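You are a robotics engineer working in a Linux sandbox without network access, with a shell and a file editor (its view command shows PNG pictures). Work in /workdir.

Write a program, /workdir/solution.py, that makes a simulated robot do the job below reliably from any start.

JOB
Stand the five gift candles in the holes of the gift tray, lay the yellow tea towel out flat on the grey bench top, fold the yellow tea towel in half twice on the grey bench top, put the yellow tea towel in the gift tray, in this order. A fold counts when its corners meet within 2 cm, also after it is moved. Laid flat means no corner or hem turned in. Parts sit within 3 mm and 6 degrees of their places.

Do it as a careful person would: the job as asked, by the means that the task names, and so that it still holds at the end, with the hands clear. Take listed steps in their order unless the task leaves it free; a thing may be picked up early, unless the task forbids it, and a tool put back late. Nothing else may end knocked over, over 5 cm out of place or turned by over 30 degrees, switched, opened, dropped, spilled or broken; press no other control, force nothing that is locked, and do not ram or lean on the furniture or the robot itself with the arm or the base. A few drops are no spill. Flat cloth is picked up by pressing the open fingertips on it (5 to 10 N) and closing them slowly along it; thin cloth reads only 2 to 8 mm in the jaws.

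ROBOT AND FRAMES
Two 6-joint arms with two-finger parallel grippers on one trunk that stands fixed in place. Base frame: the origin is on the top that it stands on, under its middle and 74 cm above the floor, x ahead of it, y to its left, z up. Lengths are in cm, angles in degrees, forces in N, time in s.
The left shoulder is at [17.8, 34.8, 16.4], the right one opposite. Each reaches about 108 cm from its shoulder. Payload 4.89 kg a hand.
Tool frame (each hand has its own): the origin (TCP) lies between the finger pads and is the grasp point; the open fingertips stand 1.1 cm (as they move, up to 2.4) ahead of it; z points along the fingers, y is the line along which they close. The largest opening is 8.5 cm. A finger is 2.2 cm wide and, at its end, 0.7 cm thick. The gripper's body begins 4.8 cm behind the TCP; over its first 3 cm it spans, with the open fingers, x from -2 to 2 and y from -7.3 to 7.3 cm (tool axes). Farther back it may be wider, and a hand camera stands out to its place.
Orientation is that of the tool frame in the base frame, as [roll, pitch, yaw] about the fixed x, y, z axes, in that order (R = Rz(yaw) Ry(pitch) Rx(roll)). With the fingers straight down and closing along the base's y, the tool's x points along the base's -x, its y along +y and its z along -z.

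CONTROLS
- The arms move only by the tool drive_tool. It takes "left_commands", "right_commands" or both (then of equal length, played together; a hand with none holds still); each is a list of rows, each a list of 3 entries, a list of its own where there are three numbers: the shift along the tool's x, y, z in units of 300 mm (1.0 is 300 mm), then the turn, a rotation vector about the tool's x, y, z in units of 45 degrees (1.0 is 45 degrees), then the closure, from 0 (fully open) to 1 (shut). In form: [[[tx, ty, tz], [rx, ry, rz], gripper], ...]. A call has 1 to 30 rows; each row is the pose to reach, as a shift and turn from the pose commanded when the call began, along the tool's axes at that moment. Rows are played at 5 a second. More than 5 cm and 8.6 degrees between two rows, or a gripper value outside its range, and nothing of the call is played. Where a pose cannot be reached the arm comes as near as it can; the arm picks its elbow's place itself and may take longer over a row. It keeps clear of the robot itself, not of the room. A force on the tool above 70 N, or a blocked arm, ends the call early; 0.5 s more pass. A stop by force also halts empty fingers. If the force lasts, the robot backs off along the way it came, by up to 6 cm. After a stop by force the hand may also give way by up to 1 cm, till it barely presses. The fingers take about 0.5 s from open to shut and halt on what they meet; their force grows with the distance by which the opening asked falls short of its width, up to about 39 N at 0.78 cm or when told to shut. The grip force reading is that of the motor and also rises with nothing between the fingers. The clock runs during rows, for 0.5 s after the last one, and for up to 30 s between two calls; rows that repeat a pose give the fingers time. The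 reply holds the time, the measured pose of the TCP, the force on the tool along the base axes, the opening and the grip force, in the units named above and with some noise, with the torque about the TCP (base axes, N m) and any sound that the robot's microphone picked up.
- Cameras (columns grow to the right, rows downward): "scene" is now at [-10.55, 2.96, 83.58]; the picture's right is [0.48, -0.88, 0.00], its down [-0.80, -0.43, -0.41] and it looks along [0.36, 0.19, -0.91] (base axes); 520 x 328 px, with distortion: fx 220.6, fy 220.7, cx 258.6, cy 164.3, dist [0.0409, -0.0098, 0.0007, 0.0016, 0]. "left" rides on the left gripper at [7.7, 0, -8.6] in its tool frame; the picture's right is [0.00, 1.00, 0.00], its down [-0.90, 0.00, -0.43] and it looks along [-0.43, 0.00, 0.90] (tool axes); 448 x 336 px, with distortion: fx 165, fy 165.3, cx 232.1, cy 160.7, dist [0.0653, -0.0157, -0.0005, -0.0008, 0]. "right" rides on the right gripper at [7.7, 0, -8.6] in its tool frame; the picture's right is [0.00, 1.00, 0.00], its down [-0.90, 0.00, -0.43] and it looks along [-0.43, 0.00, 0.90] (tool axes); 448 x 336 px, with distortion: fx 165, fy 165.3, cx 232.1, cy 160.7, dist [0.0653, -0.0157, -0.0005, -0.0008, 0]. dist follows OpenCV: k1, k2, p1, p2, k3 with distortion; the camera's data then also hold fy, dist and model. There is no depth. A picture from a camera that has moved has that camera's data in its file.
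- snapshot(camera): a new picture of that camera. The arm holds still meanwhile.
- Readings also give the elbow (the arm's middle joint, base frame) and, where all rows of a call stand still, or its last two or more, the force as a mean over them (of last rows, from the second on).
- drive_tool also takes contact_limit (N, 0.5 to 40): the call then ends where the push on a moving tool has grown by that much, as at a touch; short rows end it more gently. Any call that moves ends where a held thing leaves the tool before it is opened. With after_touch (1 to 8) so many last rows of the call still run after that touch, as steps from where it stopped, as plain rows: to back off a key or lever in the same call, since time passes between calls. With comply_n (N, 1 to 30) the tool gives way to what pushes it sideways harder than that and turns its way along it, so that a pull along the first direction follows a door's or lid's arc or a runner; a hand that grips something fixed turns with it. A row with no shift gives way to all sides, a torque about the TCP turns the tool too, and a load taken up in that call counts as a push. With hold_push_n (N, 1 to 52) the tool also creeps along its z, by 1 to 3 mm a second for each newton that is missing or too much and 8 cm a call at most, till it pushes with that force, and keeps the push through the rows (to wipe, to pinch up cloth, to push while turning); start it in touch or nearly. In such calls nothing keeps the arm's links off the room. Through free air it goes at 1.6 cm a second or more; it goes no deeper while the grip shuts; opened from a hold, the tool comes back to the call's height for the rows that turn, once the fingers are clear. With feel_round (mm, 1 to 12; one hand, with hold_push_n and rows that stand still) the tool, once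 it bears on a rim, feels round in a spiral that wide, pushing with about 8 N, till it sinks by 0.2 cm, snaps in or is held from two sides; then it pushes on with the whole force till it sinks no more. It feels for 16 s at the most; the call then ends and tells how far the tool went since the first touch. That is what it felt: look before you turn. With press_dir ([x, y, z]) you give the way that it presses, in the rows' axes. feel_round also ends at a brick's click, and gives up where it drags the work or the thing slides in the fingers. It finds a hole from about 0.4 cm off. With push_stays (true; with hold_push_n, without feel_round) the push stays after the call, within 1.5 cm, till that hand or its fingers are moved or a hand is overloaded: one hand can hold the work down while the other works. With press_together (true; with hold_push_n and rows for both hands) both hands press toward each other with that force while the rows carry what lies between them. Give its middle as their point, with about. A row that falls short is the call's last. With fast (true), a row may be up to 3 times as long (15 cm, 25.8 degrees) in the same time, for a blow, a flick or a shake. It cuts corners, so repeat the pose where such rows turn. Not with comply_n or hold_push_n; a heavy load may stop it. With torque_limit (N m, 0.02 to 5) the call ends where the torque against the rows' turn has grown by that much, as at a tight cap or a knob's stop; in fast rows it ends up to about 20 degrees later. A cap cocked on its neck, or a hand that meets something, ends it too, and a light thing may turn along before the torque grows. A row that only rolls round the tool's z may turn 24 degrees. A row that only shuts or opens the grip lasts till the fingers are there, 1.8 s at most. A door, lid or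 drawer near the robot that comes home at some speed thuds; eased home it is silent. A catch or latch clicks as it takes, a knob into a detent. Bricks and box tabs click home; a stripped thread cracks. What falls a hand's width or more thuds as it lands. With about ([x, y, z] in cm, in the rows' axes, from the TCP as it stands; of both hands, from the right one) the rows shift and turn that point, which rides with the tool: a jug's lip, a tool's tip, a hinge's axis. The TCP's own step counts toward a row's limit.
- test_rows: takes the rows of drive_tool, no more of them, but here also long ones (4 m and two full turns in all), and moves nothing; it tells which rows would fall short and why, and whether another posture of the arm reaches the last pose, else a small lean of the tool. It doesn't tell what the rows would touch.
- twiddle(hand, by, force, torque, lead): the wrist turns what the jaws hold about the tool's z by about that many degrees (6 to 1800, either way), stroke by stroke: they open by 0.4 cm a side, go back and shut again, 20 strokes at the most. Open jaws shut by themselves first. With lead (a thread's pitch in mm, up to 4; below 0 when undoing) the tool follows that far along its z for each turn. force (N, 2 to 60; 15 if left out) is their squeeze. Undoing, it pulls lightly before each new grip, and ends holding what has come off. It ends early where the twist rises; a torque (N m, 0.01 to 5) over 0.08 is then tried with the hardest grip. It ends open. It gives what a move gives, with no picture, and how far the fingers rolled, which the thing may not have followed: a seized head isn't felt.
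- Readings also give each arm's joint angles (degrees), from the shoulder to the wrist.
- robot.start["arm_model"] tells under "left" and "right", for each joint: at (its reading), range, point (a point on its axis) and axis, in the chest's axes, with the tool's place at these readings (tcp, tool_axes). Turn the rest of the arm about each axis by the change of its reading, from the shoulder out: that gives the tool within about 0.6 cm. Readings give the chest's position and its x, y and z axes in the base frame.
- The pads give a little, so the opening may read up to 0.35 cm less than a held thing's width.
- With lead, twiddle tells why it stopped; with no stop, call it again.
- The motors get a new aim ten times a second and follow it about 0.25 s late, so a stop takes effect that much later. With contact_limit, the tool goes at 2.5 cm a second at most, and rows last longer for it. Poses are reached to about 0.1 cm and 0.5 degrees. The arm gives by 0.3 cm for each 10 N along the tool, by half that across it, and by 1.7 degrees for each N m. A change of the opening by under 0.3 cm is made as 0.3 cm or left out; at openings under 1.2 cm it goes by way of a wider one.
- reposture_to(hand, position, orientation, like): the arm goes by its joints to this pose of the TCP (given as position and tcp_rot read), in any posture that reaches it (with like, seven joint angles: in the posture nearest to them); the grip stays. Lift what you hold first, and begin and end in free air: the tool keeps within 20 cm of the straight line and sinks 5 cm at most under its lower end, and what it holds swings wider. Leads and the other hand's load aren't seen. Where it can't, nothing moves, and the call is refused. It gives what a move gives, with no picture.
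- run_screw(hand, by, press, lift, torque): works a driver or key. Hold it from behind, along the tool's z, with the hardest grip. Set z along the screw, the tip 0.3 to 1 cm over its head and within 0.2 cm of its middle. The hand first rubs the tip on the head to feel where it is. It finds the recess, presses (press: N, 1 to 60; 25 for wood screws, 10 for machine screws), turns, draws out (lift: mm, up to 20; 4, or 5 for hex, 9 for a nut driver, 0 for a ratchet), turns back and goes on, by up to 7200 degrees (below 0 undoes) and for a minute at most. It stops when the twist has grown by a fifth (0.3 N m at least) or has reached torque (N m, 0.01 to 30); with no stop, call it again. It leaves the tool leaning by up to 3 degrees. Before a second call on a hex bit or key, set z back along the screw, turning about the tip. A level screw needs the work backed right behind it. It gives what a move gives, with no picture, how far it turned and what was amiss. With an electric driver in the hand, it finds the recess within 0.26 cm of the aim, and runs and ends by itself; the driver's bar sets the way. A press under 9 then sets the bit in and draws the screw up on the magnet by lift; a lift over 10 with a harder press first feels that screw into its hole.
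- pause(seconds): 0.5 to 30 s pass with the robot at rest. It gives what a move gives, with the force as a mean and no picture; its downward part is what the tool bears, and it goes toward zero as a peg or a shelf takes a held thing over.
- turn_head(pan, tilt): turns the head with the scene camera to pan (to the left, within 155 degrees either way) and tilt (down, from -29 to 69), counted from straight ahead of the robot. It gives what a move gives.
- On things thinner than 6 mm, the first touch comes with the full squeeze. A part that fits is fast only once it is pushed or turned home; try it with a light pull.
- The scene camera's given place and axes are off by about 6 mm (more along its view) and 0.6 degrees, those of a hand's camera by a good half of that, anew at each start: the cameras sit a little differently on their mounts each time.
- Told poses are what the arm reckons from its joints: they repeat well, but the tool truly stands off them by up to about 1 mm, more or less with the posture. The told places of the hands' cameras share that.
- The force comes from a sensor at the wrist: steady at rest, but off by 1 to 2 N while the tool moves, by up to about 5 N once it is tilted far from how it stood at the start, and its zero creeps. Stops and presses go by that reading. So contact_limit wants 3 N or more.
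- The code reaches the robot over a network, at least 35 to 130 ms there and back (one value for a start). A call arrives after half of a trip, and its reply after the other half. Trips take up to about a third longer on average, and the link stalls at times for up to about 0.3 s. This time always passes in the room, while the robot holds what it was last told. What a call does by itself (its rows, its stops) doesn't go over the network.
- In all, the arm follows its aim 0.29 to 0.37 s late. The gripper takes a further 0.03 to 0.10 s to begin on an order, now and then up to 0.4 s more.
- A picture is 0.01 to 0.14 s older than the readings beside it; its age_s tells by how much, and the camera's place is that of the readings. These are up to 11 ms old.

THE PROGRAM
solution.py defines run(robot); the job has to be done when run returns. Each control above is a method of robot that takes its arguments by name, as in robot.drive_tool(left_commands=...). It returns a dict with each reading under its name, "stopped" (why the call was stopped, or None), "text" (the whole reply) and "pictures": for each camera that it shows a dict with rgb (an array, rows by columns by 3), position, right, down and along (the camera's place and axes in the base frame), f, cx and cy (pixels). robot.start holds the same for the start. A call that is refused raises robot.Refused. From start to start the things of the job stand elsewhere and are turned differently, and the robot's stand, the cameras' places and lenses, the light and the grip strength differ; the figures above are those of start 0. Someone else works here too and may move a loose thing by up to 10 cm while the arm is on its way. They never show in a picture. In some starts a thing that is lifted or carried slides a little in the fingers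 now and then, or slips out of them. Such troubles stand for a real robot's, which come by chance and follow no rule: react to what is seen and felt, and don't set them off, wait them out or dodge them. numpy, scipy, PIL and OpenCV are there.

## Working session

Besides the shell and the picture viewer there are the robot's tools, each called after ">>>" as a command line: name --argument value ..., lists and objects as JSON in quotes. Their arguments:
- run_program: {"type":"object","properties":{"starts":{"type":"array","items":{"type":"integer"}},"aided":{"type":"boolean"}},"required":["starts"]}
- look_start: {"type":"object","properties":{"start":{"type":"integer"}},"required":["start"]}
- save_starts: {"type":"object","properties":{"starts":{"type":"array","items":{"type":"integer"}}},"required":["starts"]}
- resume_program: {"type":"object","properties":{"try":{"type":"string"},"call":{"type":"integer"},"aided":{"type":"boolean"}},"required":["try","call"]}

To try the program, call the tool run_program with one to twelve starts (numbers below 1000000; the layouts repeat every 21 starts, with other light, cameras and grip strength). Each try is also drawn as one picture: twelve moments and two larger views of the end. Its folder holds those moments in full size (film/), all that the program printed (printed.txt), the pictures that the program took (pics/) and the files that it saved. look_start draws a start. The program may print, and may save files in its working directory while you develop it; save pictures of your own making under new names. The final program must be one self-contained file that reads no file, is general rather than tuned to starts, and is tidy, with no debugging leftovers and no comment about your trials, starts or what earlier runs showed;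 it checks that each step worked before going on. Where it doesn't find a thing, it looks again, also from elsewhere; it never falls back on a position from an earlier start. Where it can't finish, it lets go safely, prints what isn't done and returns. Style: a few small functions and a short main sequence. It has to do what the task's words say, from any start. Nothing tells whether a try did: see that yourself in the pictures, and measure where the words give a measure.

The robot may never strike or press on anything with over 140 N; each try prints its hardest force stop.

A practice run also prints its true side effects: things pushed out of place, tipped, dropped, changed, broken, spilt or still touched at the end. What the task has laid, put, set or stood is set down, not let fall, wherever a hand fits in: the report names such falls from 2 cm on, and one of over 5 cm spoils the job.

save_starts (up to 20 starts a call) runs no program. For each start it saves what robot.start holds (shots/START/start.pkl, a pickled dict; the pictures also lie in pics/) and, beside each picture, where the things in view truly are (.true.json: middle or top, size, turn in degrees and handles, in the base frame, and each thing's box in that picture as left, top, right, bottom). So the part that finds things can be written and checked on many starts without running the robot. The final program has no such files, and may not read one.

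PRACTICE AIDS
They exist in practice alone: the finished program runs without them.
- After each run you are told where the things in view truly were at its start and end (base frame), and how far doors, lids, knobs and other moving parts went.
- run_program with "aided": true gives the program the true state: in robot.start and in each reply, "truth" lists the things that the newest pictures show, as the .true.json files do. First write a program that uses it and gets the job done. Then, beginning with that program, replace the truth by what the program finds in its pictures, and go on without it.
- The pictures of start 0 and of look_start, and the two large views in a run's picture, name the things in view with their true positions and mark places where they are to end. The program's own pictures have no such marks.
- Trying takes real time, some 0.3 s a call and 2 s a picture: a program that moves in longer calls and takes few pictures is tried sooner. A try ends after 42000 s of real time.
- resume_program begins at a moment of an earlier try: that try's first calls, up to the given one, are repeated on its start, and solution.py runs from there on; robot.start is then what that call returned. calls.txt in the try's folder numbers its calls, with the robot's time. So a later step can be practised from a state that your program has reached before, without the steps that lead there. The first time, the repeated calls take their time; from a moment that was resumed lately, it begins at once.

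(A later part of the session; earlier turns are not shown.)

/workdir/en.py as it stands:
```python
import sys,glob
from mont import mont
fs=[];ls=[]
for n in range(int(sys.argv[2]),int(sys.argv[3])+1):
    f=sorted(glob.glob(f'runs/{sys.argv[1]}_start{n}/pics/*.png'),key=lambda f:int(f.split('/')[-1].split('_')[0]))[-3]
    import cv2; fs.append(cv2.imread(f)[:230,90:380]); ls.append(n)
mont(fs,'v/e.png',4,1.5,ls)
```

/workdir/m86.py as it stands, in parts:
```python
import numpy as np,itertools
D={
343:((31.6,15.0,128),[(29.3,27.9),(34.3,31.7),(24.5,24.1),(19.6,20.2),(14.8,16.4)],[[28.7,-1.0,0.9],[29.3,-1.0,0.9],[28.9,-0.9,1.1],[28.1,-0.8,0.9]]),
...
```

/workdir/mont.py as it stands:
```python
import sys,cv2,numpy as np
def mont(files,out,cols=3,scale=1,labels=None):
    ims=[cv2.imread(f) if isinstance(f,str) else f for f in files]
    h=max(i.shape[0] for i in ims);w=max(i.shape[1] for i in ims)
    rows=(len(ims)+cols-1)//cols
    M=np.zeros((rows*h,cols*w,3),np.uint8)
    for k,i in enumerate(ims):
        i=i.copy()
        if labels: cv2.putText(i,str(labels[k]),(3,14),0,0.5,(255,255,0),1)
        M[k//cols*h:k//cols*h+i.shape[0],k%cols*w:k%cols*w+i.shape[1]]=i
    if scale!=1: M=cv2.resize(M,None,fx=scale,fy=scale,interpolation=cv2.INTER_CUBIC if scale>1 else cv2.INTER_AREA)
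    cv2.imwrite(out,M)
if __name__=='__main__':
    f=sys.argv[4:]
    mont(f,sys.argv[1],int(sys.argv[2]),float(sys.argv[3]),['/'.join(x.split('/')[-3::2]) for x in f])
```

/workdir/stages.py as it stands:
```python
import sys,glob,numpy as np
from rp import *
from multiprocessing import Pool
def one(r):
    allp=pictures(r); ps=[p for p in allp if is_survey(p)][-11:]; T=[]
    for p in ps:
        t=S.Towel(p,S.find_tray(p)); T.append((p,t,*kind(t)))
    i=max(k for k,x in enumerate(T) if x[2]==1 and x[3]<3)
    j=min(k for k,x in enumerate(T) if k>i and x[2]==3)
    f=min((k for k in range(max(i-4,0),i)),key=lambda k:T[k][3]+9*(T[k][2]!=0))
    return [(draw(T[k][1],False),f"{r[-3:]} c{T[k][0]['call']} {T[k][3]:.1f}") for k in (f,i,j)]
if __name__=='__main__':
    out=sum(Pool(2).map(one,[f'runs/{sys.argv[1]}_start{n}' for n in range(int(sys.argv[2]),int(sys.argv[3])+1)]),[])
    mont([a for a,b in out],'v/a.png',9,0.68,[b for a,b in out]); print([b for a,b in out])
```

View /workdir/v/e.png

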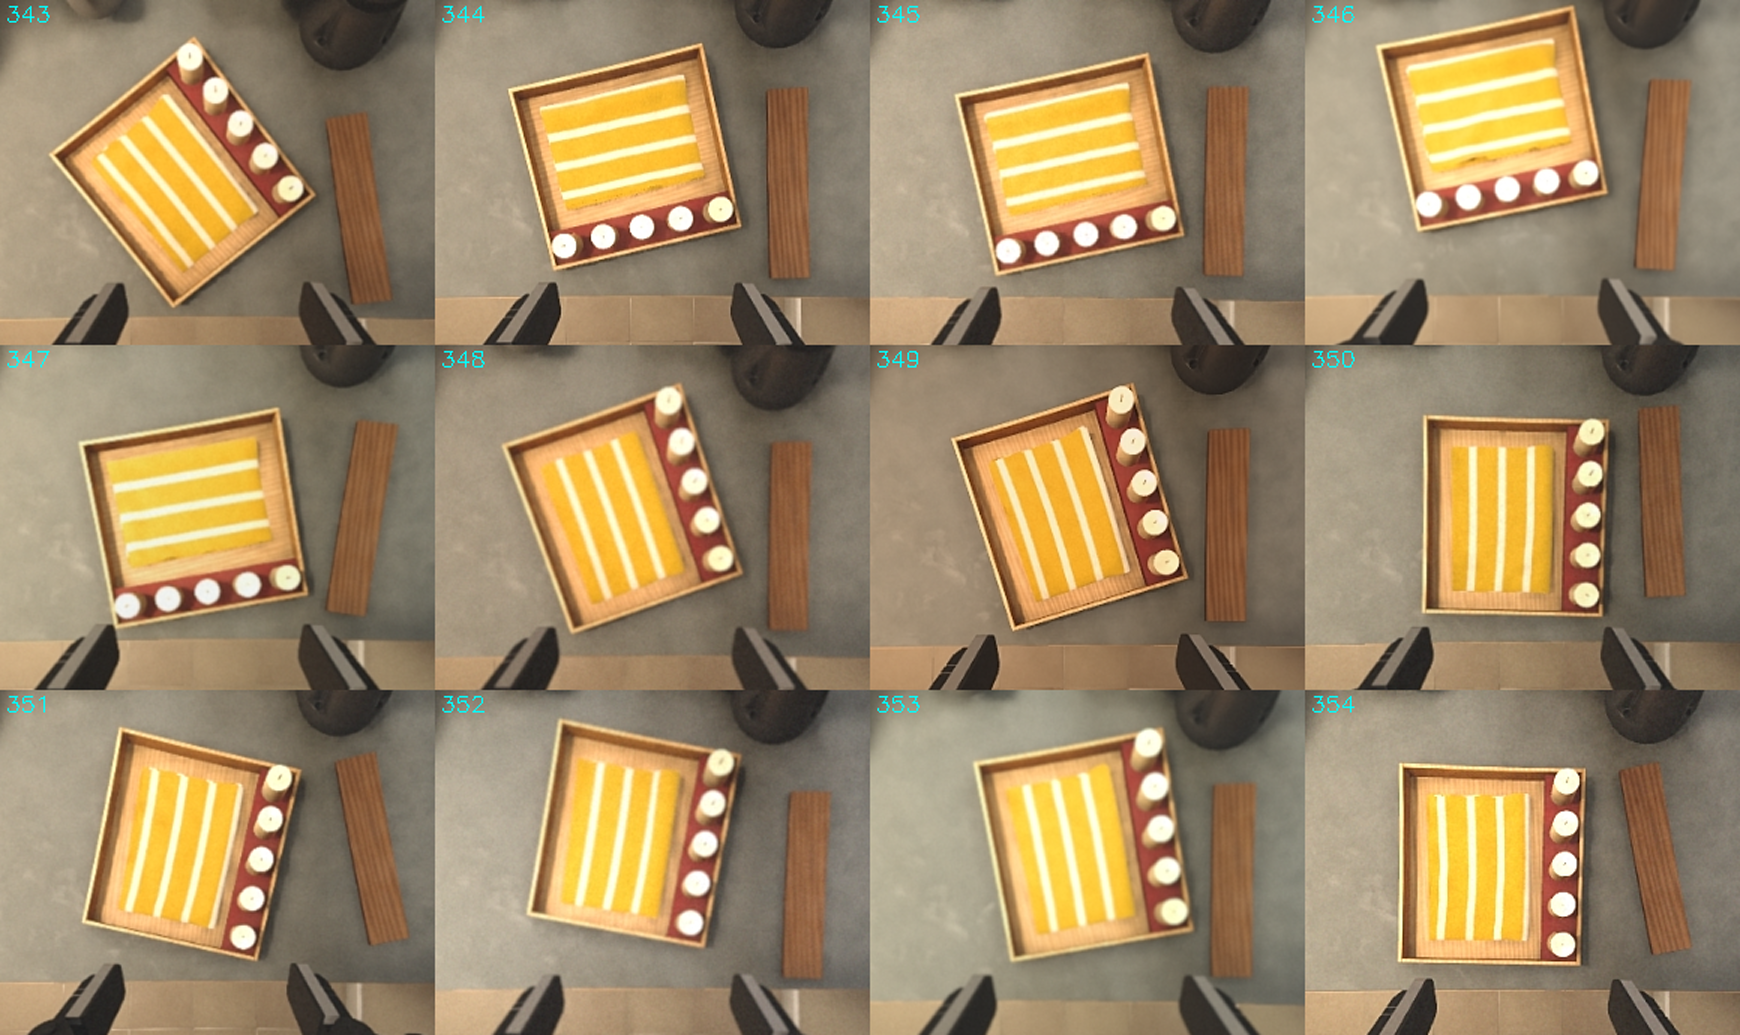

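>>> run_program --starts '[355,356,357,358,359,360,361,362,363]'

```text
start 355: the program ran to its end; ended at 885 s after 356 calls; force stops 0; side effects: none; picture: runs/087_start355/film.png
truly, at the start (base frame, cm): gift tray middle [26.0, 16.8, 1.5], turned 15.0 degrees; gift candle middle [50.7, 45.8, 3.5], turned 94.0 degrees; gift candle middle [44.3, 40.2, 3.5], turned -161.0 degrees; gift candle middle [37.7, 43.1, 3.5], turned 93.0 degrees; yellow tea towel middle [33.1, -8.8, 2.0], its own corners [[22.0, -13.9, 0.1], [28.0, -6.8, 0.1], [34.6, -2.7, 2.3], [50.2, -16.4, 0.1]], 25% lying open; grey bench top top [15.7, -10.4, 0.0], turned -90.0 degrees; gift tray top [23.2, 16.1, 0.5], turned 15.0 degrees; candle board middle [37.7, 43.1, 0.5], turned 93.0 degrees
truly, at the end (base frame, cm): gift tray middle [25.9, 17.0, 1.5], turned 15.0 degrees; gift candle middle [37.1, 20.0, 3.1], turned 57.0 degrees; gift candle middle [35.5, 26.0, 3.1], turned 174.0 degrees; gift candle middle [38.7, 14.0, 3.1], turned 67.0 degrees; gift candle middle [40.3, 7.9, 3.1], turned -63.0 degrees; gift candle middle [34.0, 32.0, 3.1], turned -65.0 degrees; yellow tea towel middle [22.9, 16.0, 0.9], its own corners [[33.9, 6.6, 1.1], [33.6, 6.5, 0.7], [34.0, 6.6, 0.8], [34.1, 6.9, 1.0]], 26% lying open; grey bench top top [15.7, -10.4, 0.0], turned -90.0 degrees; gift tray top [23.1, 16.3, 0.5], turned 15.0 degrees; tealight pack middle [49.2, -46.8, 1.0], turned 93.0 degrees; birthday candle pack middle [41.4, -46.8, 0.9], turned 93.0 degrees; green mailer right inner wall middle [39.5, -58.6, 0.2], turned to 0.0 degrees (shut 90.0, open 0.0); green mailer right wall top middle [39.5, -62.1, 0.2], turned to 0.0 degrees (shut 90.0, open 0.0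); matchbox middle [33.8, -46.8, 0.8], turned 93.0 degrees; green mailer right front ear middle [48.6, -66.7, 0.2], turned to -0.0 degrees (shut 90.0, open 0.0); green mailer right outer wall middle [39.5, -65.7, 0.2], turned to -0.0 degrees (shut 90.0, open 0.0)
truly, parts that move: green mailer right inner wall turns from 90 (shut) to 0 (open) degrees: 0 at the start, 0 to 0 on the way, 0 at the end; green mailer right wall top turns from 90 (shut) to 0 (open) degrees: 0 at the start, 0 to 0 on the way, 0 at the end; green mailer right front ear turns from 90 (shut) to 0 (open) degrees: -0 at the start, -0 to -0 on the way, -0 at the end; green mailer right outer wall turns from 90 (shut) to 0 (open) degrees: -0 at the start, -0 to -0 on the way, -0 at the end; green mailer right back ear turns from 90 (shut) to 0 (open) degrees: 0 at the start, 0 to 0 on the way, 0 at the end; green mailer right lid wing turns from 90 (shut) to 0 (open) degrees: 0 at the start, 0 to 0 on the way, 0 at the end

start 356: the program ran to its end; ended at 1590 s after 644 calls; force stops 0; side effects: none; picture: runs/087_start356/film.png
truly, at the start (base frame, cm): gift tray middle [33.9, 19.5, 1.5], turned 89.0 degrees; gift candle middle [49.5, 41.2, 3.5], turned -18.0 degrees; gift candle middle [43.3, 43.6, 3.5], turned 87.0 degrees; gift candle middle [35.3, 42.5, 3.5], turned 65.0 degrees; gift candle middle [29.7, 44.3, 3.5], turned 87.0 degrees; gift candle middle [22.4, 47.4, 3.5], turned 67.0 degrees; yellow tea towel middle [36.1, -8.5, 2.0], its own corners [[25.9, -15.3, 0.1], [31.3, -8.0, 0.1], [31.0, -2.6, 0.1], [52.8, -13.3, 0.1]], 24% lying open; grey bench top top [15.7, -10.4, 0.0], turned -90.0 degrees; gift tray top [33.8, 16.6, 0.5], turned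 89.0 degrees; green t-shirt middle [15.7, 69.3, 3.6], its own corners (two of the hem, then the upper outer ends) [[23.6, 69.0, 0.3], [16.1, 67.1, 0.2], [13.8, 79.3, 0.1], [21.6, 62.2, 0.3]], the middle of its top edge [6.3, 74.6, 0.2], 18% lying open
truly, at the end (base frame, cm): gift tray middle [33.9, 19.5, 1.5], turned 89.0 degrees; gift candle middle [40.4, 31.0, 3.1], turned 30.0 degrees; gift candle middle [34.2, 31.0, 3.1], turned 64.0 degrees; gift candle middle [46.5, 30.8, 3.1], turned 53.0 degrees; gift candle middle [28.0, 31.2, 3.1], turned 2.0 degrees; gift candle middle [21.8, 31.3, 3.1], turned 9.0 degrees; yellow tea towel middle [33.5, 17.2, 0.8], its own corners [[21.4, 8.9, 0.8], [21.5, 8.5, 0.8], [21.9, 9.2, 1.4], [22.1, 9.1, 0.6]], 27% lying open; grey bench top top [15.7, -10.4, 0.0], turned -90.0 degrees; gift tray top [33.8, 16.6, 0.5], turned 89.0 degrees; tealight pack middle [49.2, -46.8, 1.0], turned 93.0 degrees; birthday candle pack middle [41.4, -46.8, 0.9], turned 93.0 degrees; green mailer right inner wall middle [39.5, -58.6, 0.2], turned to 0.0 degrees (shut 90.0, open 0.0); green mailer right wall top middle [39.5, -62.1, 0.2], turned to 0.0 degrees (shut 90.0, open 0.0); matchbox middle [33.8, -46.8, 0.8], turned 93.0 degrees; green mailer right front ear middle [48.6, -66.7, 0.2], turned to -0.0 degrees (shut 90.0, open 0.0); green mailer right outer wall middle [39.5, -65.7, 0.2], turned to -0.0 degrees (shut 90.0, open 0.0)
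truly, parts that move: green mailer right lid wing turns from 90 (shut) to 0 (open) degrees: 0 at the start, 0 to 0 on the way, 0 at the end; green mailer back wall turns from 90 (shut) to 0 (open) degrees: -0 at the start, -0 to -0 on the way, -0 at the end; green mailer lid turns from 90 (shut) to 0 (open) degrees: -0 at the start, -0 to -0 on the way, -0 at the end; green mailer right inner wall turns from 90 (shut) to 0 (open) degrees: 0 at the start, 0 to 0 on the way, 0 at the end; green mailer right wall top turns from 90 (shut) to 0 (open) degrees: 0 at the start, 0 to 0 on the way, 0 at the end; green mailer right front ear turns from 90 (shut) to 0 (open) degrees: -0 at the start, -0 to -0 on the way, -0 at the end; green mailer right outer wall turns from 90 (shut) to 0 (open) degrees: -0 at the start, -0 to -0 on the way, -0 at the end; green mailer right back ear turns from 90 (shut) to 0 (open) degrees: 0 at the start, 0 to 0 on the way, 0 at the end
Starting over with the towel: the towel's corners don't meet

start 357: the program ran to its end; ended at 1159 s after 460 calls; force stops 0; side effects: none; picture: runs/087_start357/film.png
truly, at the start (base frame, cm): gift tray middle [33.3, 18.9, 1.5], turned 99.0 degrees; gift candle middle [47.7, 43.4, 3.5], turned -168.0 degrees; gift candle middle [39.5, 46.7, 3.5], turned 89.0 degrees; gift candle middle [18.2, 48.7, 3.5], turned 90.0 degrees; gift candle middle [29.9, 45.8, 3.5], turned -149.0 degrees; gift candle middle [20.6, 40.1, 2.6], turned 84.0 degrees; yellow tea towel middle [34.6, -14.5, 1.9], its own corners [[24.3, -20.6, 0.1], [30.4, -13.4, 0.1], [32.1, -1.0, 4.6], [46.0, -18.6, 0.1]], 22% lying open; grey bench top top [15.7, -10.4, 0.0], turned -90.0 degrees; gift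 tray top [33.8, 16.0, 0.5], turned 99.0 degrees; green t-shirt middle [15.7, 69.3, 3.6], its own corners (two of the hem, then the upper outer ends) [[23.6, 69.0, 0.3], [16.1, 67.1, 0.2], [13.8, 79.3, 0.1], [21.6, 62.2, 0.3]], the middle of its top edge [6.3, 74.6, 0.2], 18% lying open; candle board middle [32.7, 46.9, 0.5], turned 89.0 degrees; tealight pack middle [49.2, -46.8, 1.0], turned 93.0 degrees; birthday candle pack middle [41.4, -46.8, 0.9], turned 93.0 degrees; matchbox middle [33.8, -46.8, 0.8], turned 93.0 degrees
truly, at the end (base frame, cm): gift tray middle [34.0, 19.4, 1.5], turned 98.0 degrees; gift candle middle [38.6, 31.6, 3.1], turned -109.0 degrees; gift candle middle [44.8, 32.3, 3.1], turned 64.0 degrees; gift candle middle [32.5, 30.7, 3.1], turned 66.0 degrees; gift candle middle [26.4, 29.9, 3.1], turned 139.0 degrees; gift candle middle [20.1, 29.2, 3.1], turned 96.0 degrees; yellow tea towel middle [33.9, 16.9, 0.9], its own corners [[23.2, 7.0, 0.9], [24.0, 6.8, 0.7], [23.2, 7.3, 0.6], [23.4, 6.9, 1.1]], 26% lying open; grey bench top top [15.7, -10.4, 0.0], turned -90.0 degrees; gift tray top [34.4, 16.5, 0.5], turned 98.0 degrees; tealight pack middle [49.2, -46.8, 1.0], turned 93.0 degrees; birthday candle pack middle [41.4, -46.8, 0.9], turned 93.0 degrees; green mailer right inner wall middle [39.5, -58.6, 0.2], turned to 0.0 degrees (shut 90.0, open 0.0); green mailer right wall top middle [39.5, -62.1, 0.2], turned to 0.0 degrees (shut 90.0, open 0.0); matchbox middle [33.8, -46.8, 0.8], turned 93.0 degrees; green mailer right front ear middle [48.6, -66.7, 0.2], turned to -0.0 degrees (shut 90.0, open 0.0); green mailer right outer wall middle [39.5, -65.7, 0.2], turned to -0.0 degrees (shut 90.0, open 0.0)
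truly, parts that move: green mailer right inner wall turns from 90 (shut) to 0 (open) degrees: 0 at the start, 0 to 0 on the way, 0 at the end; green mailer right wall top turns from 90 (shut) to 0 (open) degrees: 0 at the start, 0 to 0 on the way, 0 at the end; green mailer right front ear turns from 90 (shut) to 0 (open) degrees: -0 at the start, -0 to -0 on the way, -0 at the end; green mailer right outer wall turns from 90 (shut) to 0 (open) degrees: -0 at the start, -0 to -0 on the way, -0 at the end; green mailer front wall turns from 90 (shut) to 0 (open) degrees: 0 at the start, 0 to 0 on the way, 0 at the end; green mailer right lid wing turns from 90 (shut) to 0 (open) degrees: 0 at the start, 0 to 0 on the way, 0 at the end; green mailer right back ear turns from 90 (shut) to 0 (open) degrees: 0 at the start, 0 to 0 on the way, 0 at the end

start 358: the program ran to its end; ended at 1192 s after 471 calls; force stops 0; side effects: none; picture: runs/087_start358/film.png
truly, at the start (base frame, cm): gift tray middle [35.3, 21.2, 1.5], turned -86.0 degrees; gift candle middle [49.9, 48.5, 3.5], turned 97.0 degrees; gift candle middle [43.1, 47.7, 3.5], turned 97.0 degrees; gift candle middle [36.4, 46.8, 3.5], turned 97.0 degrees; gift candle middle [29.6, 46.0, 3.5], turned 97.0 degrees; gift candle middle [23.9, 46.5, 3.5], turned 119.0 degrees; yellow tea towel middle [39.0, -8.9, 2.1], its own corners [[28.8, -15.9, 0.1], [33.8, -7.3, 0.1], [34.6, -0.3, 0.9], [53.5, -11.9, 0.1]], 24% lying open; grey bench top top [15.7, -10.3, 0.0], turned -90.0 degrees; gift tray top [35.1, 24.1, 0.5], turned -86.0 degrees; green t-shirt middle [15.6, 69.3, 3.6], its own corners (two of the hem, then the upper outer ends) [[23.6, 69.0, 0.3], [16.1, 67.1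, 0.2], [13.8, 79.3, 0.1], [21.6, 62.2, 0.3]], the middle of its top edge [6.3, 74.7, 0.2], 18% lying open; candle board middle [36.4, 46.8, 0.5], turned 97.0 degrees
truly, at the end (base frame, cm): gift tray middle [36.4, 21.0, 1.5], turned -86.0 degrees; gift candle middle [49.5, 10.3, 3.1], turned 49.0 degrees; gift candle middle [43.3, 9.9, 3.1], turned -10.0 degrees; gift candle middle [31.0, 9.1, 3.1], turned -12.0 degrees; gift candle middle [37.2, 9.6, 3.1], turned 110.0 degrees; gift candle middle [24.8, 8.8, 3.1], turned 167.0 degrees; yellow tea towel middle [36.2, 24.5, 0.9], its own corners [[24.7, 15.5, 0.7], [25.0, 15.3, 0.9], [25.3, 15.6, 1.1], [24.5, 15.9, 0.6]], 26% lying open; grey bench top top [15.7, -10.3, 0.0], turned -90.0 degrees; gift tray top [36.2, 23.9, 0.5], turned -86.0 degrees; tealight pack middle [49.2, -46.8, 1.0], turned 93.0 degrees; birthday candle pack middle [41.4, -46.8, 0.9], turned 93.0 degrees; green mailer right inner wall middle [39.5, -58.6, 0.2], turned to 0.0 degrees (shut 90.0, open 0.0); green mailer right wall top middle [39.5, -62.1, 0.2], turned to 0.0 degrees (shut 90.0, open 0.0); matchbox middle [33.8, -46.8, 0.8], turned 93.0 degrees; green mailer right front ear middle [48.6, -66.7, 0.2], turned to -0.0 degrees (shut 90.0, open 0.0); green mailer right outer wall middle [39.5, -65.7, 0.2], turned to -0.0 degrees (shut 90.0, open 0.0)
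truly, parts that move: green mailer right inner wall turns from 90 (shut) to 0 (open) degrees: 0 at the start, 0 to 0 on the way, 0 at the end; green mailer right wall top turns from 90 (shut) to 0 (open) degrees: 0 at the start, 0 to 0 on the way, 0 at the end; green mailer right front ear turns from 90 (shut) to 0 (open) degrees: -0 at the start, -0 to -0 on the way, -0 at the end; green mailer right outer wall turns from 90 (shut) to 0 (open) degrees: -0 at the start, -0 to -0 on the way, -0 at the end; green mailer right lid wing turns from 90 (shut) to 0 (open) degrees: 0 at the start, 0 to 0 on the way, 0 at the end; green mailer right back ear turns from 90 (shut) to 0 (open) degrees: 0 at the start, 0 to 0 on the way, 0 at the end

start 359: the program ran to its end; ended at 1288 s after 517 calls; force stops 0; side effects: none; picture: runs/087_start359/film.png
truly, at the start (base frame, cm): gift tray middle [30.7, 19.1, 1.5], turned -105.0 degrees; gift candle middle [50.9, 45.2, 3.5], turned 90.0 degrees; gift candle middle [44.1, 45.1, 3.5], turned 90.0 degrees; gift candle middle [37.3, 45.1, 3.5], turned 90.0 degrees; gift candle middle [30.1, 53.2, 1.9], turned -1.0 degrees; gift candle middle [23.7, 45.0, 3.5], turned 90.0 degrees; yellow tea towel middle [41.7, -6.7, 2.3], its own corners [[31.6, -13.7, 0.1], [36.7, -5.9, 0.1], [41.2, -0.9, 3.3], [57.3, -9.4, -0.8]], 22% lying open; grey bench top top [15.7, -10.4, 0.0], turned -90.0 degrees; gift tray top [31.5, 21.9, 0.5], turned -105.0 degrees; green t-shirt middle [15.7, 69.3, 3.6], its own corners (two of the hem, then the upper outer ends) [[23.6, 69.0, 0.3], [16.1, 67.1, 0.2], [13.8, 79.3, 0.1], [21.6, 62.2, 0.3]], the middle of its top edge [6.3, 74.6, 0.2], 18% lying open; tealight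 pack middle [49.2, -46.8, 1.0], turned 93.0 degrees; candle board middle [37.3, 45.1, 0.5], turned 90.0 degrees
truly, at the end (base frame, cm): gift tray middle [31.2, 18.5, 1.5], turned -105.0 degrees; gift candle middle [28.2, 7.3, 3.1], turned -31.0 degrees; gift candle middle [34.2, 5.7, 3.1], turned 115.0 degrees; gift candle middle [40.2, 4.1, 3.1], turned -16.0 degrees; gift candle middle [22.2, 8.9, 3.1], turned -177.0 degrees; gift candle middle [16.2, 10.6, 3.1], turned 93.0 degrees; yellow tea towel middle [32.0, 21.8, 0.9], its own corners [[18.3, 17.1, 0.8], [18.6, 16.3, 0.8], [18.6, 16.8, 1.2], [18.3, 17.3, 0.6]], 26% lying open; grey bench top top [15.7, -10.4, 0.0], turned -90.0 degrees; gift tray top [31.9, 21.3, 0.5], turned -105.0 degrees; tealight pack middle [49.2, -46.8, 1.0], turned 93.0 degrees; birthday candle pack middle [41.4, -46.8, 0.9], turned 93.0 degrees; green mailer right inner wall middle [39.5, -58.6, 0.2], turned to 0.0 degrees (shut 90.0, open 0.0); green mailer right wall top middle [39.5, -62.1, 0.2], turned to 0.0 degrees (shut 90.0, open 0.0); matchbox middle [33.8, -46.8, 0.8], turned 93.0 degrees; green mailer right front ear middle [48.6, -66.7, 0.2], turned to -0.0 degrees (shut 90.0, open 0.0); green mailer right outer wall middle [39.5, -65.7, 0.2], turned to -0.0 degrees (shut 90.0, open 0.0)
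truly, parts that move: green mailer right inner wall turns from 90 (shut) to 0 (open) degrees: 0 at the start, 0 to 0 on the way, 0 at the end; green mailer right wall top turns from 90 (shut) to 0 (open) degrees: 0 at the start, 0 to 0 on the way, 0 at the end; green mailer right front ear turns from 90 (shut) to 0 (open) degrees: -0 at the start, -0 to -0 on the way, -0 at the end; green mailer right outer wall turns from 90 (shut) to 0 (open) degrees: -0 at the start, -0 to -0 on the way, -0 at the end; green mailer right back ear turns from 90 (shut) to 0 (open) degrees: 0 at the start, 0 to 0 on the way, 0 at the end; green mailer right lid wing turns from 90 (shut) to 0 (open) degrees: 0 at the start, 0 to 0 on the way, 0 at the end

start 360: the program ran to its end; ended at 1201 s after 475 calls; force stops 0; side effects: none; picture: runs/087_start360/film.png
truly, at the start (base frame, cm): gift tray middle [29.6, 10.3, 1.5], turned 60.0 degrees; gift candle middle [50.9, 46.9, 3.5], turned 97.0 degrees; gift candle middle [44.4, 37.1, 1.9], turned 2.0 degrees; gift candle middle [37.8, 53.0, 1.9], turned 4.0 degrees; gift candle middle [32.2, 36.6, 1.9], turned -173.0 degrees; gift candle middle [17.4, 30.1, 1.9], turned 87.0 degrees; yellow tea towel middle [35.5, -19.3, 2.1], its own corners [[24.1, -24.9, 0.1], [31.1, -18.0, 0.1], [35.5, -11.6, 4.8], [52.5, -25.9, 0.2]], 24% lying open; grey bench top top [15.7, -10.4, 0.0], turned -90.0 degrees; gift tray top [28.2, 7.7, 0.5], turned 60.0 degrees; tealight pack middle [49.2, -46.8, 1.0], turned 93.0 degrees; birthday candle pack middle [41.4, -46.8, 0.9], turned 93.0 degrees; matchbox middle [33.8, -46.8, 0.8], turned 93.0 degrees; green mailer right inner wall middle [39.5, -58.6, 0.2],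 turned to 0.0 degrees (shut 90.0, open 0.0); green mailer right wall top middle [39.5, -62.1, 0.2], turned to 0.0 degrees (shut 90.0, open 0.0); green mailer right front ear middle [48.6, -66.7, 0.2], turned to -0.0 degrees (shut 90.0, open 0.0); green mailer right outer wall middle [39.5, -65.7, 0.2], turned to -0.0 degrees (shut 90.0, open 0.0)
truly, at the end (base frame, cm): gift tray middle [30.0, 10.3, 1.5], turned 60.0 degrees; gift candle middle [41.0, 17.2, 3.1], turned 108.0 degrees; gift candle middle [30.2, 23.4, 3.1], turned -99.0 degrees; gift candle middle [46.4, 14.2, 3.1], turned -168.0 degrees; gift candle middle [35.7, 20.2, 3.1], turned 51.0 degrees; gift candle middle [24.9, 26.4, 3.1], turned -62.0 degrees; yellow tea towel middle [28.4, 8.4, 0.9], its own corners [[13.9, 6.9, 1.3], [14.1, 7.5, 0.6], [14.0, 6.9, 0.7], [14.2, 6.6, 1.2]], 26% lying open; grey bench top top [15.7, -10.4, 0.0], turned -90.0 degrees; gift tray top [28.5, 7.8, 0.5], turned 60.0 degrees; tealight pack middle [49.2, -46.8, 1.0], turned 93.0 degrees; birthday candle pack middle [41.4, -46.8, 0.9], turned 93.0 degrees; green mailer right inner wall middle [39.5, -58.6, 0.2], turned to 0.0 degrees (shut 90.0, open 0.0); green mailer right wall top middle [39.5, -62.1, 0.2], turned to 0.0 degrees (shut 90.0, open 0.0); matchbox middle [33.8, -46.8, 0.8], turned 93.0 degrees; green mailer right front ear middle [48.6, -66.7, 0.2], turned to -0.0 degrees (shut 90.0, open 0.0); green mailer right outer wall middle [39.5, -65.7, 0.2], turned to -0.0 degrees (shut 90.0, open 0.0)
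truly, parts that move: green mailer right inner wall turns from 90 (shut) to 0 (open) degrees: 0 at the start, 0 to 0 on the way, 0 at the end; green mailer right wall top turns from 90 (shut) to 0 (open) degrees: 0 at the start, 0 to 0 on the way, 0 at the end; green mailer right front ear turns from 90 (shut) to 0 (open) degrees: -0 at the start, -0 to -0 on the way, -0 at the end; green mailer right outer wall turns from 90 (shut) to 0 (open) degrees: -0 at the start, -0 to -0 on the way, -0 at the end; green mailer right lid wing turns from 90 (shut) to 0 (open) degrees: 0 at the start, 0 to 0 on the way, 0 at the end; green mailer right back ear turns from 90 (shut) to 0 (open) degrees: 0 at the start, 0 to 0 on the way, 0 at the end

start 361: the program ran to its end; ended at 1053 s after 431 calls; force stops 0; side effects: none; picture: runs/087_start361/film.png
truly, at the start (base frame, cm): gift tray middle [29.8, 16.3, 1.5], turned 108.0 degrees; gift candle middle [51.3, 45.2, 3.5], turned 55.0 degrees; gift candle middle [42.9, 42.2, 3.5], turned -175.0 degrees; gift candle middle [36.4, 41.1, 3.5], turned -144.0 degrees; gift candle middle [29.9, 46.4, 3.5], turned 134.0 degrees; gift candle middle [22.0, 44.2, 3.5], turned 89.0 degrees; yellow tea towel middle [30.9, -11.1, 2.0], its own corners [[19.2, -15.7, 0.1], [25.7, -9.3, 0.1], [27.1, -4.6, 0.1], [49.3, -16.7, 0.1]], 25% lying open; grey bench top top [15.7, -10.4, 0.0], turned -90.0 degrees; gift tray top [30.7, 13.6, 0.5], turned 108.0 degrees; tealight pack middle [49.2, -46.8, 1.0], turned 93.0 degrees; candle board middle [35.6, 43.9, 0.5], turned 89.0 degrees; birthday candle pack middle [41.4, -46.8, 0.9], turned 93.0 degrees
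truly, at the end (base frame, cm): gift tray middle [29.9, 16.0, 1.5], turned 106.0 degrees; gift candle middle [38.6, 30.4, 3.1], turned 42.0 degrees; gift candle middle [32.8, 28.7, 3.1], turned 100.0 degrees; gift candle middle [20.8, 25.3, 3.1], turned 164.0 degrees; gift candle middle [26.8, 27.0, 3.1], turned 74.0 degrees; gift candle middle [14.9, 23.6, 3.1], turned 38.0 degrees; yellow tea towel middle [30.4, 13.5, 0.9], its own corners [[21.3, 2.3, 1.2], [21.6, 2.3, 0.6], [21.3, 2.1, 0.8], [21.5, 1.7, 1.1]], 27% lying open; grey bench top top [15.7, -10.4, 0.0], turned -90.0 degrees; gift tray top [30.7, 13.2, 0.5], turned 106.0 degrees; tealight pack middle [49.2, -46.8, 1.0], turned 93.0 degrees; birthday candle pack middle [41.4, -46.8, 0.9], turned 93.0 degrees; green mailer right inner wall middle [39.5, -58.6, 0.2], turned to 0.0 degrees (shut 90.0, open 0.0); green mailer right wall top middle [39.5, -62.1, 0.2], turned to 0.0 degrees (shut 90.0, open 0.0); matchbox middle [33.8, -46.8, 0.8], turned 93.0 degrees; green mailer right front ear middle [48.6, -66.7, 0.2], turned to -0.0 degrees (shut 90.0, open 0.0); green mailer right outer wall middle [39.5, -65.7, 0.2], turned to -0.0 degrees (shut 90.0, open 0.0)
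truly, parts that move: green mailer right inner wall turns from 90 (shut) to 0 (open) degrees: 0 at the start, 0 to 0 on the way, 0 at the end; green mailer right wall top turns from 90 (shut) to 0 (open) degrees: 0 at the start, 0 to 0 on the way, 0 at the end; green mailer right front ear turns from 90 (shut) to 0 (open) degrees: -0 at the start, -0 to -0 on the way, -0 at the end; green mailer right outer wall turns from 90 (shut) to 0 (open) degrees: -0 at the start, -0 to -0 on the way, -0 at the end; green mailer right back ear turns from 90 (shut) to 0 (open) degrees: 0 at the start, 0 to 0 on the way, 0 at the end; green mailer right lid wing turns from 90 (shut) to 0 (open) degrees: 0 at the start, 0 to 0 on the way, 0 at the end
Looking at the candles anew: stopped in row 5 (left hand): the held thing left the tool; the commanded pose is now the measured one
Looking at the candles anew: stopped in row 5 (left hand): the held thing left the tool; the commanded pose is now the measured one

start 362: the program ran to its end; ended at 1012 s after 409 calls; force stops 0; side effects: none; picture: runs/087_start362/film.png
truly, at the start (base frame, cm): gift tray middle [33.3, 17.2, 1.5], turned -178.0 degrees; gift candle middle [46.8, 50.5, 1.9], turned -2.0 degrees; gift candle middle [39.4, 40.5, 3.5], turned -92.0 degrees; gift candle middle [33.9, 42.6, 3.5], turned 86.0 degrees; gift candle middle [25.1, 40.6, 3.5], turned 159.0 degrees; gift candle middle [19.0, 51.4, 1.9], turned -2.0 degrees; yellow tea towel middle [31.8, -11.0, 2.0], its own corners [[21.5, -17.0, 0.1], [27.8, -9.6, 0.1], [29.3, -3.1, 2.0], [48.8, -14.4, 0.1]], 23% lying open; grey bench top top [15.7, -10.4, 0.0], turned -90.0 degrees; gift tray top [36.2, 17.3, 0.5],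 turned -178.0 degrees; tealight pack middle [49.2, -46.8, 1.0], turned 93.0 degrees; birthday candle pack middle [41.4, -46.8, 0.9], turned 93.0 degrees; green t-shirt middle [15.7, 69.3, 3.6], its own corners (two of the hem, then the upper outer ends) [[23.6, 69.0, 0.3], [16.1, 67.1, 0.2], [13.8, 79.3, 0.1], [21.6, 62.2, 0.3]], the middle of its top edge [6.3, 74.6, 0.2], 18% lying open; candle board middle [33.9, 42.6, 0.5], turned 86.0 degrees; matchbox middle [33.8, -46.8, 0.8], turned 93.0 degrees
truly, at the end (base frame, cm): gift tray middle [33.2, 17.2, 1.5], turned -177.0 degrees; gift candle middle [22.3, 4.2, 3.1], turned 88.0 degrees; gift candle middle [21.8, 16.6, 3.1], turned -128.0 degrees; gift candle middle [22.0, 10.4, 3.1], turned 39.0 degrees; gift candle middle [21.2, 29.0, 3.1], turned 99.0 degrees; gift candle middle [21.4, 22.8, 3.1], turned -94.0 degrees; yellow tea towel middle [35.9, 17.0, 0.8], its own corners [[44.9, 5.5, 0.8], [44.9, 5.8, 0.9], [44.4, 5.7, 1.1], [44.4, 5.4, 0.6]], 26% lying open; grey bench top top [15.7, -10.4, 0.0], turned -90.0 degrees; gift tray top [36.1, 17.3, 0.5], turned -177.0 degrees; tealight pack middle [49.2, -46.8, 1.0], turned 93.0 degrees; birthday candle pack middle [41.4, -46.8, 0.9], turned 93.0 degrees; green mailer right inner wall middle [39.5, -58.6, 0.2], turned to 0.0 degrees (shut 90.0, open 0.0); green mailer right wall top middle [39.5, -62.1, 0.2], turned to 0.0 degrees (shut 90.0, open 0.0); matchbox middle [33.8, -46.8, 0.8], turned 93.0 degrees; green mailer right front ear middle [48.6, -66.7, 0.2], turned to -0.0 degrees (shut 90.0, open 0.0); green mailer right outer wall middle [39.5, -65.7, 0.2], turned to -0.0 degrees (shut 90.0, open 0.0)
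truly, parts that move: green mailer right inner wall turns from 90 (shut) to 0 (open) degrees: 0 at the start, 0 to 0 on the way, 0 at the end; green mailer right wall top turns from 90 (shut) to 0 (open) degrees: 0 at the start, 0 to 0 on the way, 0 at the end; green mailer right front ear turns from 90 (shut) to 0 (open) degrees: -0 at the start, -0 to -0 on the way, -0 at the end; green mailer right outer wall turns from 90 (shut) to 0 (open) degrees: -0 at the start, -0 to -0 on the way, -0 at the end; green mailer front wall turns from 90 (shut) to 0 (open) degrees: 0 at the start, 0 to 0 on the way, 0 at the end; green mailer right lid wing turns from 90 (shut) to 0 (open) degrees: 0 at the start, 0 to 0 on the way, 0 at the end; green mailer right back ear turns from 90 (shut) to 0 (open) degrees: 0 at the start, 0 to 0 on the way, 0 at the end
Looking at the candles anew: stopped in row 4 (left hand): the held thing left the tool; the commanded pose is now the measured one

start 363: the program ran to its end; ended at 997 s after 379 calls; force stops 0; side effects: none; picture: runs/087_start363/film.png
truly, at the start (base frame, cm): gift tray middle [37.3, 15.5, 1.5], turned 95.0 degrees; gift candle middle [42.9, 35.3, 1.9], turned 177.0 degrees; gift candle middle [42.4, 51.8, 1.9], turned -179.0 degrees; gift candle middle [51.2, 36.0, 1.9], turned 3.0 degrees; gift candle middle [30.2, 35.4, 1.9], turned -180.0 degrees; gift candle middle [23.5, 50.9, 1.9], turned -178.0 degrees; yellow tea towel middle [29.6, -11.5, 2.3], its own corners [[20.3, -20.0, 0.1], [23.5, -11.5, 0.1], [22.3, -5.9, 0.1], [47.3, -12.0, 0.1]], 23% lying open; grey bench top top [15.7, -10.3, 0.0], turned -90.0 degrees; gift tray top [37.6, 12.6, 0.5], turned 95.0 degrees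; tealight pack middle [49.2, -46.8, 1.0], turned 93.0 degrees; birthday candle pack middle [41.4, -46.8, 0.9], turned 93.0 degrees; green t-shirt middle [15.6, 69.3, 3.6], its own corners (two of the hem, then the upper outer ends) [[23.6, 69.0, 0.3], [16.1, 67.1, 0.2], [13.8, 79.3, 0.1], [21.6, 62.2, 0.3]], the middle of its top edge [6.3, 74.7, 0.2], 18% lying open; matchbox middle [33.8, -46.8, 0.8], turned 93.0 degrees; candle board middle [36.1, 43.8, 0.5], turned 91.0 degrees
truly, at the end (base frame, cm): gift tray middle [37.3, 15.2, 1.5], turned 95.0 degrees; gift candle middle [36.3, 26.7, 3.1], turned -51.0 degrees; gift candle middle [42.4, 27.1, 3.1], turned -51.0 degrees; gift candle middle [30.0, 26.1, 3.1], turned 177.0 degrees; gift candle middle [23.8, 25.5, 3.1], turned 58.0 degrees; gift candle middle [48.6, 27.7, 3.1], turned 117.0 degrees; yellow tea towel middle [37.2, 12.7, 0.9], its own corners [[26.2, 2.9, 0.8], [26.3, 3.5, 0.7], [26.1, 3.6, 0.6], [26.2, 3.5, 1.2]], 26% lying open; grey bench top top [15.7, -10.3, 0.0], turned -90.0 degrees; gift tray top [37.5, 12.3, 0.5], turned 95.0 degrees; tealight pack middle [49.2, -46.8, 1.0], turned 93.0 degrees; birthday candle pack middle [41.4, -46.8, 0.9], turned 93.0 degrees; green mailer right inner wall middle [39.5, -58.6, 0.2], turned to 0.0 degrees (shut 90.0, open 0.0); green mailer right wall top middle [39.5, -62.1, 0.2], turned to 0.0 degrees (shut 90.0, open 0.0); matchbox middle [33.8, -46.8, 0.8], turned 93.0 degrees; green mailer right front ear middle [48.6, -66.7, 0.2], turned to -0.0 degrees (shut 90.0, open 0.0); green mailer right outer wall middle [39.5, -65.7, 0.2], turned to -0.0 degrees (shut 90.0, open 0.0)
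truly, parts that move: green mailer right inner wall turns from 90 (shut) to 0 (open) degrees: 0 at the start, 0 to 0 on the way, 0 at the end; green mailer right wall top turns from 90 (shut) to 0 (open) degrees: 0 at the start, 0 to 0 on the way, 0 at the end; green mailer right front ear turns from 90 (shut) to 0 (open) degrees: -0 at the start, -0 to -0 on the way, -0 at the end; green mailer right outer wall turns from 90 (shut) to 0 (open) degrees: -0 at the start, -0 to -0 on the way, -0 at the end; green mailer right back ear turns from 90 (shut) to 0 (open) degrees: 0 at the start, 0 to 0 on the way, 0 at the end; green mailer right lid wing turns from 90 (shut) to 0 (open) degrees: 0 at the start, 0 to 0 on the way, 0 at the end
```

```bash
cd /workdir; python3 - <<'E'
src=open('m86.py').read()
new='''D={
355:((25.9,17.0,15),[(37.1,20.0),(35.5,26.0),(38.7,14.0),(40.3,7.9),(34.0,32.0)],[[33.9,6.6,1.1],[33.6,6.5,0.7],[34.0,6.6,0.8],[34.1,6.9,1.0]]),
356:((33.9,19.5,89),[(40.4,31.0),(34.2,31.0),(46.5,30.8),(28.0,31.2),(21.8,31.3)],[[21.4,8.9,0.8],[21.5,8.5,0.8],[21.9,9.2,1.4],[22.1,9.1,0.6]]),
357:((34.0,19.4,98),[(38.6,31.6),(44.8,32.3),(32.5,30.7),(26.4,29.9),(20.1,29.2)],[[23.2,7.0,0.9],[24.0,6.8,0.7],[23.2,7.3,0.6],[23.4,6.9,1.1]]),
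358:((36.4,21.0,-86),[(49.5,10.3),(43.3,9.9),(31.0,9.1),(37.2,9.6),(24.8,8.8)],[[24.7,15.5,0.7],[25.0,15.3,0.9],[25.3,15.6,1.1],[24.5,15.9,0.6]]),
359:((31.2,18.5,-105),[(28.2,7.3),(34.2,5.7),(40.2,4.1),(22.2,8.9),(16.2,10.6)],[[18.3,17.1,0.8],[18.6,16.3,0.8],[18.6,16.8,1.2],[18.3,17.3,0.6]]),
360:((30.0,10.3,60),[(41.0,17.2),(30.2,23.4),(46.4,14.2),(35.7,20.2),(24.9,26.4)],[[13.9,6.9,1.3],[14.1,7.5,0.6],[14.0,6.9,0.7],[14.2,6.6,1.2]]),
361:((29.9,16.0,106),[(38.6,30.4),(32.8,28.7),(20.8,25.3),(26.8,27.0),(14.9,23.6)],[[21.3,2.3,1.2],[21.6,2.3,0.6],[21.3,2.1,0.8],[21.5,1.7,1.1]]),
362:((33.2,17.2,-177),[(22.3,4.2),(21.8,16.6),(22.0,10.4),(21.2,29.0),(21.4,22.8)],[[44.9,5.5,0.8],[44.9,5.8,0.9],[44.4,5.7,1.1],[44.4,5.4,0.6]]),
363:((37.3,15.2,95),[(36.3,26.7),(42.4,27.1),(30.0,26.1),(23.8,25.5),(48.6,27.7)],[[26.2,2.9,0.8],[26.3,3.5,0.7],[26.1,3.6,0.6],[26.2,3.5,1.2]]),
}
'''
exec('import numpy as np,itertools\n'+new+src[src.index('for s,'):])
E
SOL=bak/final_086.py python3 stages.py 087 355 363; python3 en.py 087 355 363
cmp solution.py runs/087_start363/solution.py && cmp solution.py runs/086_start343/solution.py && echo "solution.py is the tested file"
grep -n "open(\|truth\|pickle\|dbg\|^import\|^from" solution.py; grep -n "#" solution.py | grep -v -- "-----" | cut -c1-190; grep . runs/08[67]_start*/printed.txt | cut -c6-150
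```

```text
355 candles 0.15 0.21 corners 0.71
356 candles 0.15 0.15 corners 1.0
357 candles 0.12 0.25 corners 0.95
358 candles 0.1 0.14 corners 0.99
359 candles 0.1 0.1 corners 1.06
360 candles 0.1 0.19 corners 1.09
361 candles 0.11 0.13 corners 0.79
362 candles 0.09 0.13 corners 0.71
363 candles 0.12 0.16 corners 0.73
['355 c253 1.0', '355 c275 0.8', '355 c312 0.7', '356 c511 0.7', '356 c554 0.9', '356 c591 0.8', '357 c357 0.6', '357 c376 0.6', '357 c416 0.8', '358 c371 0.6', '358 c390 0.9', '358 c427 0.5', '359 c403 0.7', '359 c434 0.5', '359 c471 0.7', '360 c362 0.6', '360 c393 0.5', '360 c430 0.7', '361 c308 0.5', '361 c345 0.7', '361 c385 0.8', '362 c300 0.6', '362 c328 0.7', '362 c365 0.6', '363 c264 0.6', '363 c298 0.7', '363 c335 0.6']
solution.py is the tested file
6:import contextlib
7:import itertools
9:import cv2
10:import numpy as np
11:from numpy.linalg import norm
12:from scipy import ndimage, optimize
13:from scipy.spatial.transform import Rotation
196:                ends = dict(zip(hands, points[-1]))     # open fingers have only brushed something
314:HOLES = np.array([[11.5, 6.2 * k, 2.0] for k in range(-2, 3)])    # rims, in the tray's own frame
438:GLOW = 0.3          # pixels by which a bright edge seems to stand out
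475:    wax = np.maximum(wax, (picture["rgb"].min(-1) - 240.0) / 15)    # overexposed wax has lost its colour
522:    return Candle(best.middle, best.axis, best.score * (1.5 if in_tray else 1))    # its sides hardly show against wood
580:# A hold is the slant of the fingers to the candle's axis, and how far from its middle toward the wick they close.
581:# In the holds BY_ENDS they close on its two end faces, short of the wick.
593:    backs = np.linspace(0, 5.1, 12)     # closer together than the tray's walls are thick
664:    back = max(18.5 - tray.holes[:, 0].min(), 0)    # keeps a hole near the robot in the pictures
669:    from_above = pictures[::2]      # in the view from the side the fingers may hide a hole
829:LANE = -15.7        # y of the middle of the strip of bench between the tray and the right arm
830:NEAR_LIMIT = 5.2    # x of the towel's near hem when it just clears the robot
831:HELD = 1.5          # how deep an edge lies in the jaws; it is slid 1 cm more than this over the bench's front
832:STACK_HELD = 2.5    # the same for all four layers, of which a hidden one may fall short
833:CREEP = 0.4         # how far the top layer of the folded towel creeps back as it is bent in carrying
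834:HEAP_AREA = 800     # a towel that covers less than this has no sides to go by
853:    bright &= green > 0.92 * local_mean(green, yellow)      # red may be overexposed on the bench too
1267:    # On this slope the upper half hangs straight down, so it doesn't pull the crease away from the middle.
1329:            if attempt < 2 and corner_lift(rig, tray, towel) > 0.6:     # it would end on top, and gape
086_start343/printed.txt:Looking at the candles anew: stopped in row 5 (left hand): the held thing left the tool; the commanded pose is now the m
086_start347/printed.txt:Spreading the towel anew: the fingers don't get hold of the towel's corners
086_start347/printed.txt:Spreading the towel anew: the fingers don't get hold of the towel's corners
086_start347/printed.txt:Starting over with the towel: the towel is not in the fingers
086_start347/printed.txt:Starting over with the towel: the towel's corners don't meet
086_start348/printed.txt:Looking at the candles anew: stopped in row 5 (left hand): the held thing left the tool; the commanded pose is now the m
086_start348/printed.txt:Looking at the candles anew: a pose is out of reach
086_start348/printed.txt:Looking at the candles anew: the way to the candle is blocked
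086_start348/printed.txt:Looking at the candles anew: a pose is out of reach
086_start348/printed.txt:Looking at the candles anew: the way to the candle is blocked
086_start348/printed.txt:Spreading the towel anew: stopped in row 1 (left hand): the held thing left the tool; the commanded pose is now the meas
086_start349/printed.txt:Looking at the candles anew: the candle has been moved
086_start352/printed.txt:Starting over with the towel: the towel does not slide to the bench's edge
086_start353/printed.txt:Spreading the towel anew: stopped in row 1 (right hand): the held thing left the tool; the commanded pose is now the mea
086_start354/printed.txt:Looking at the candles anew: stopped in row 5 (left hand): the held thing left the tool; the commanded pose is now the m
086_start354/printed.txt:Spreading the towel anew: stopped in row 20 (left hand): the held thing left the tool; the commanded pose is now the mea
086_start354/printed.txt:Spreading the towel anew: the towel is not in the fingers
087_start356/printed.txt:Starting over with the towel: the towel's corners don't meet
087_start361/printed.txt:Looking at the candles anew: stopped in row 5 (left hand): the held thing left the tool; the commanded pose is now the m
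087_start361/printed.txt:Looking at the candles anew: stopped in row 5 (left hand): the held thing left the tool; the commanded pose is now the m
087_start362/printed.txt:Looking at the candles anew: stopped in row 4 (left hand): the held thing left the tool; the commanded pose is now the m
```

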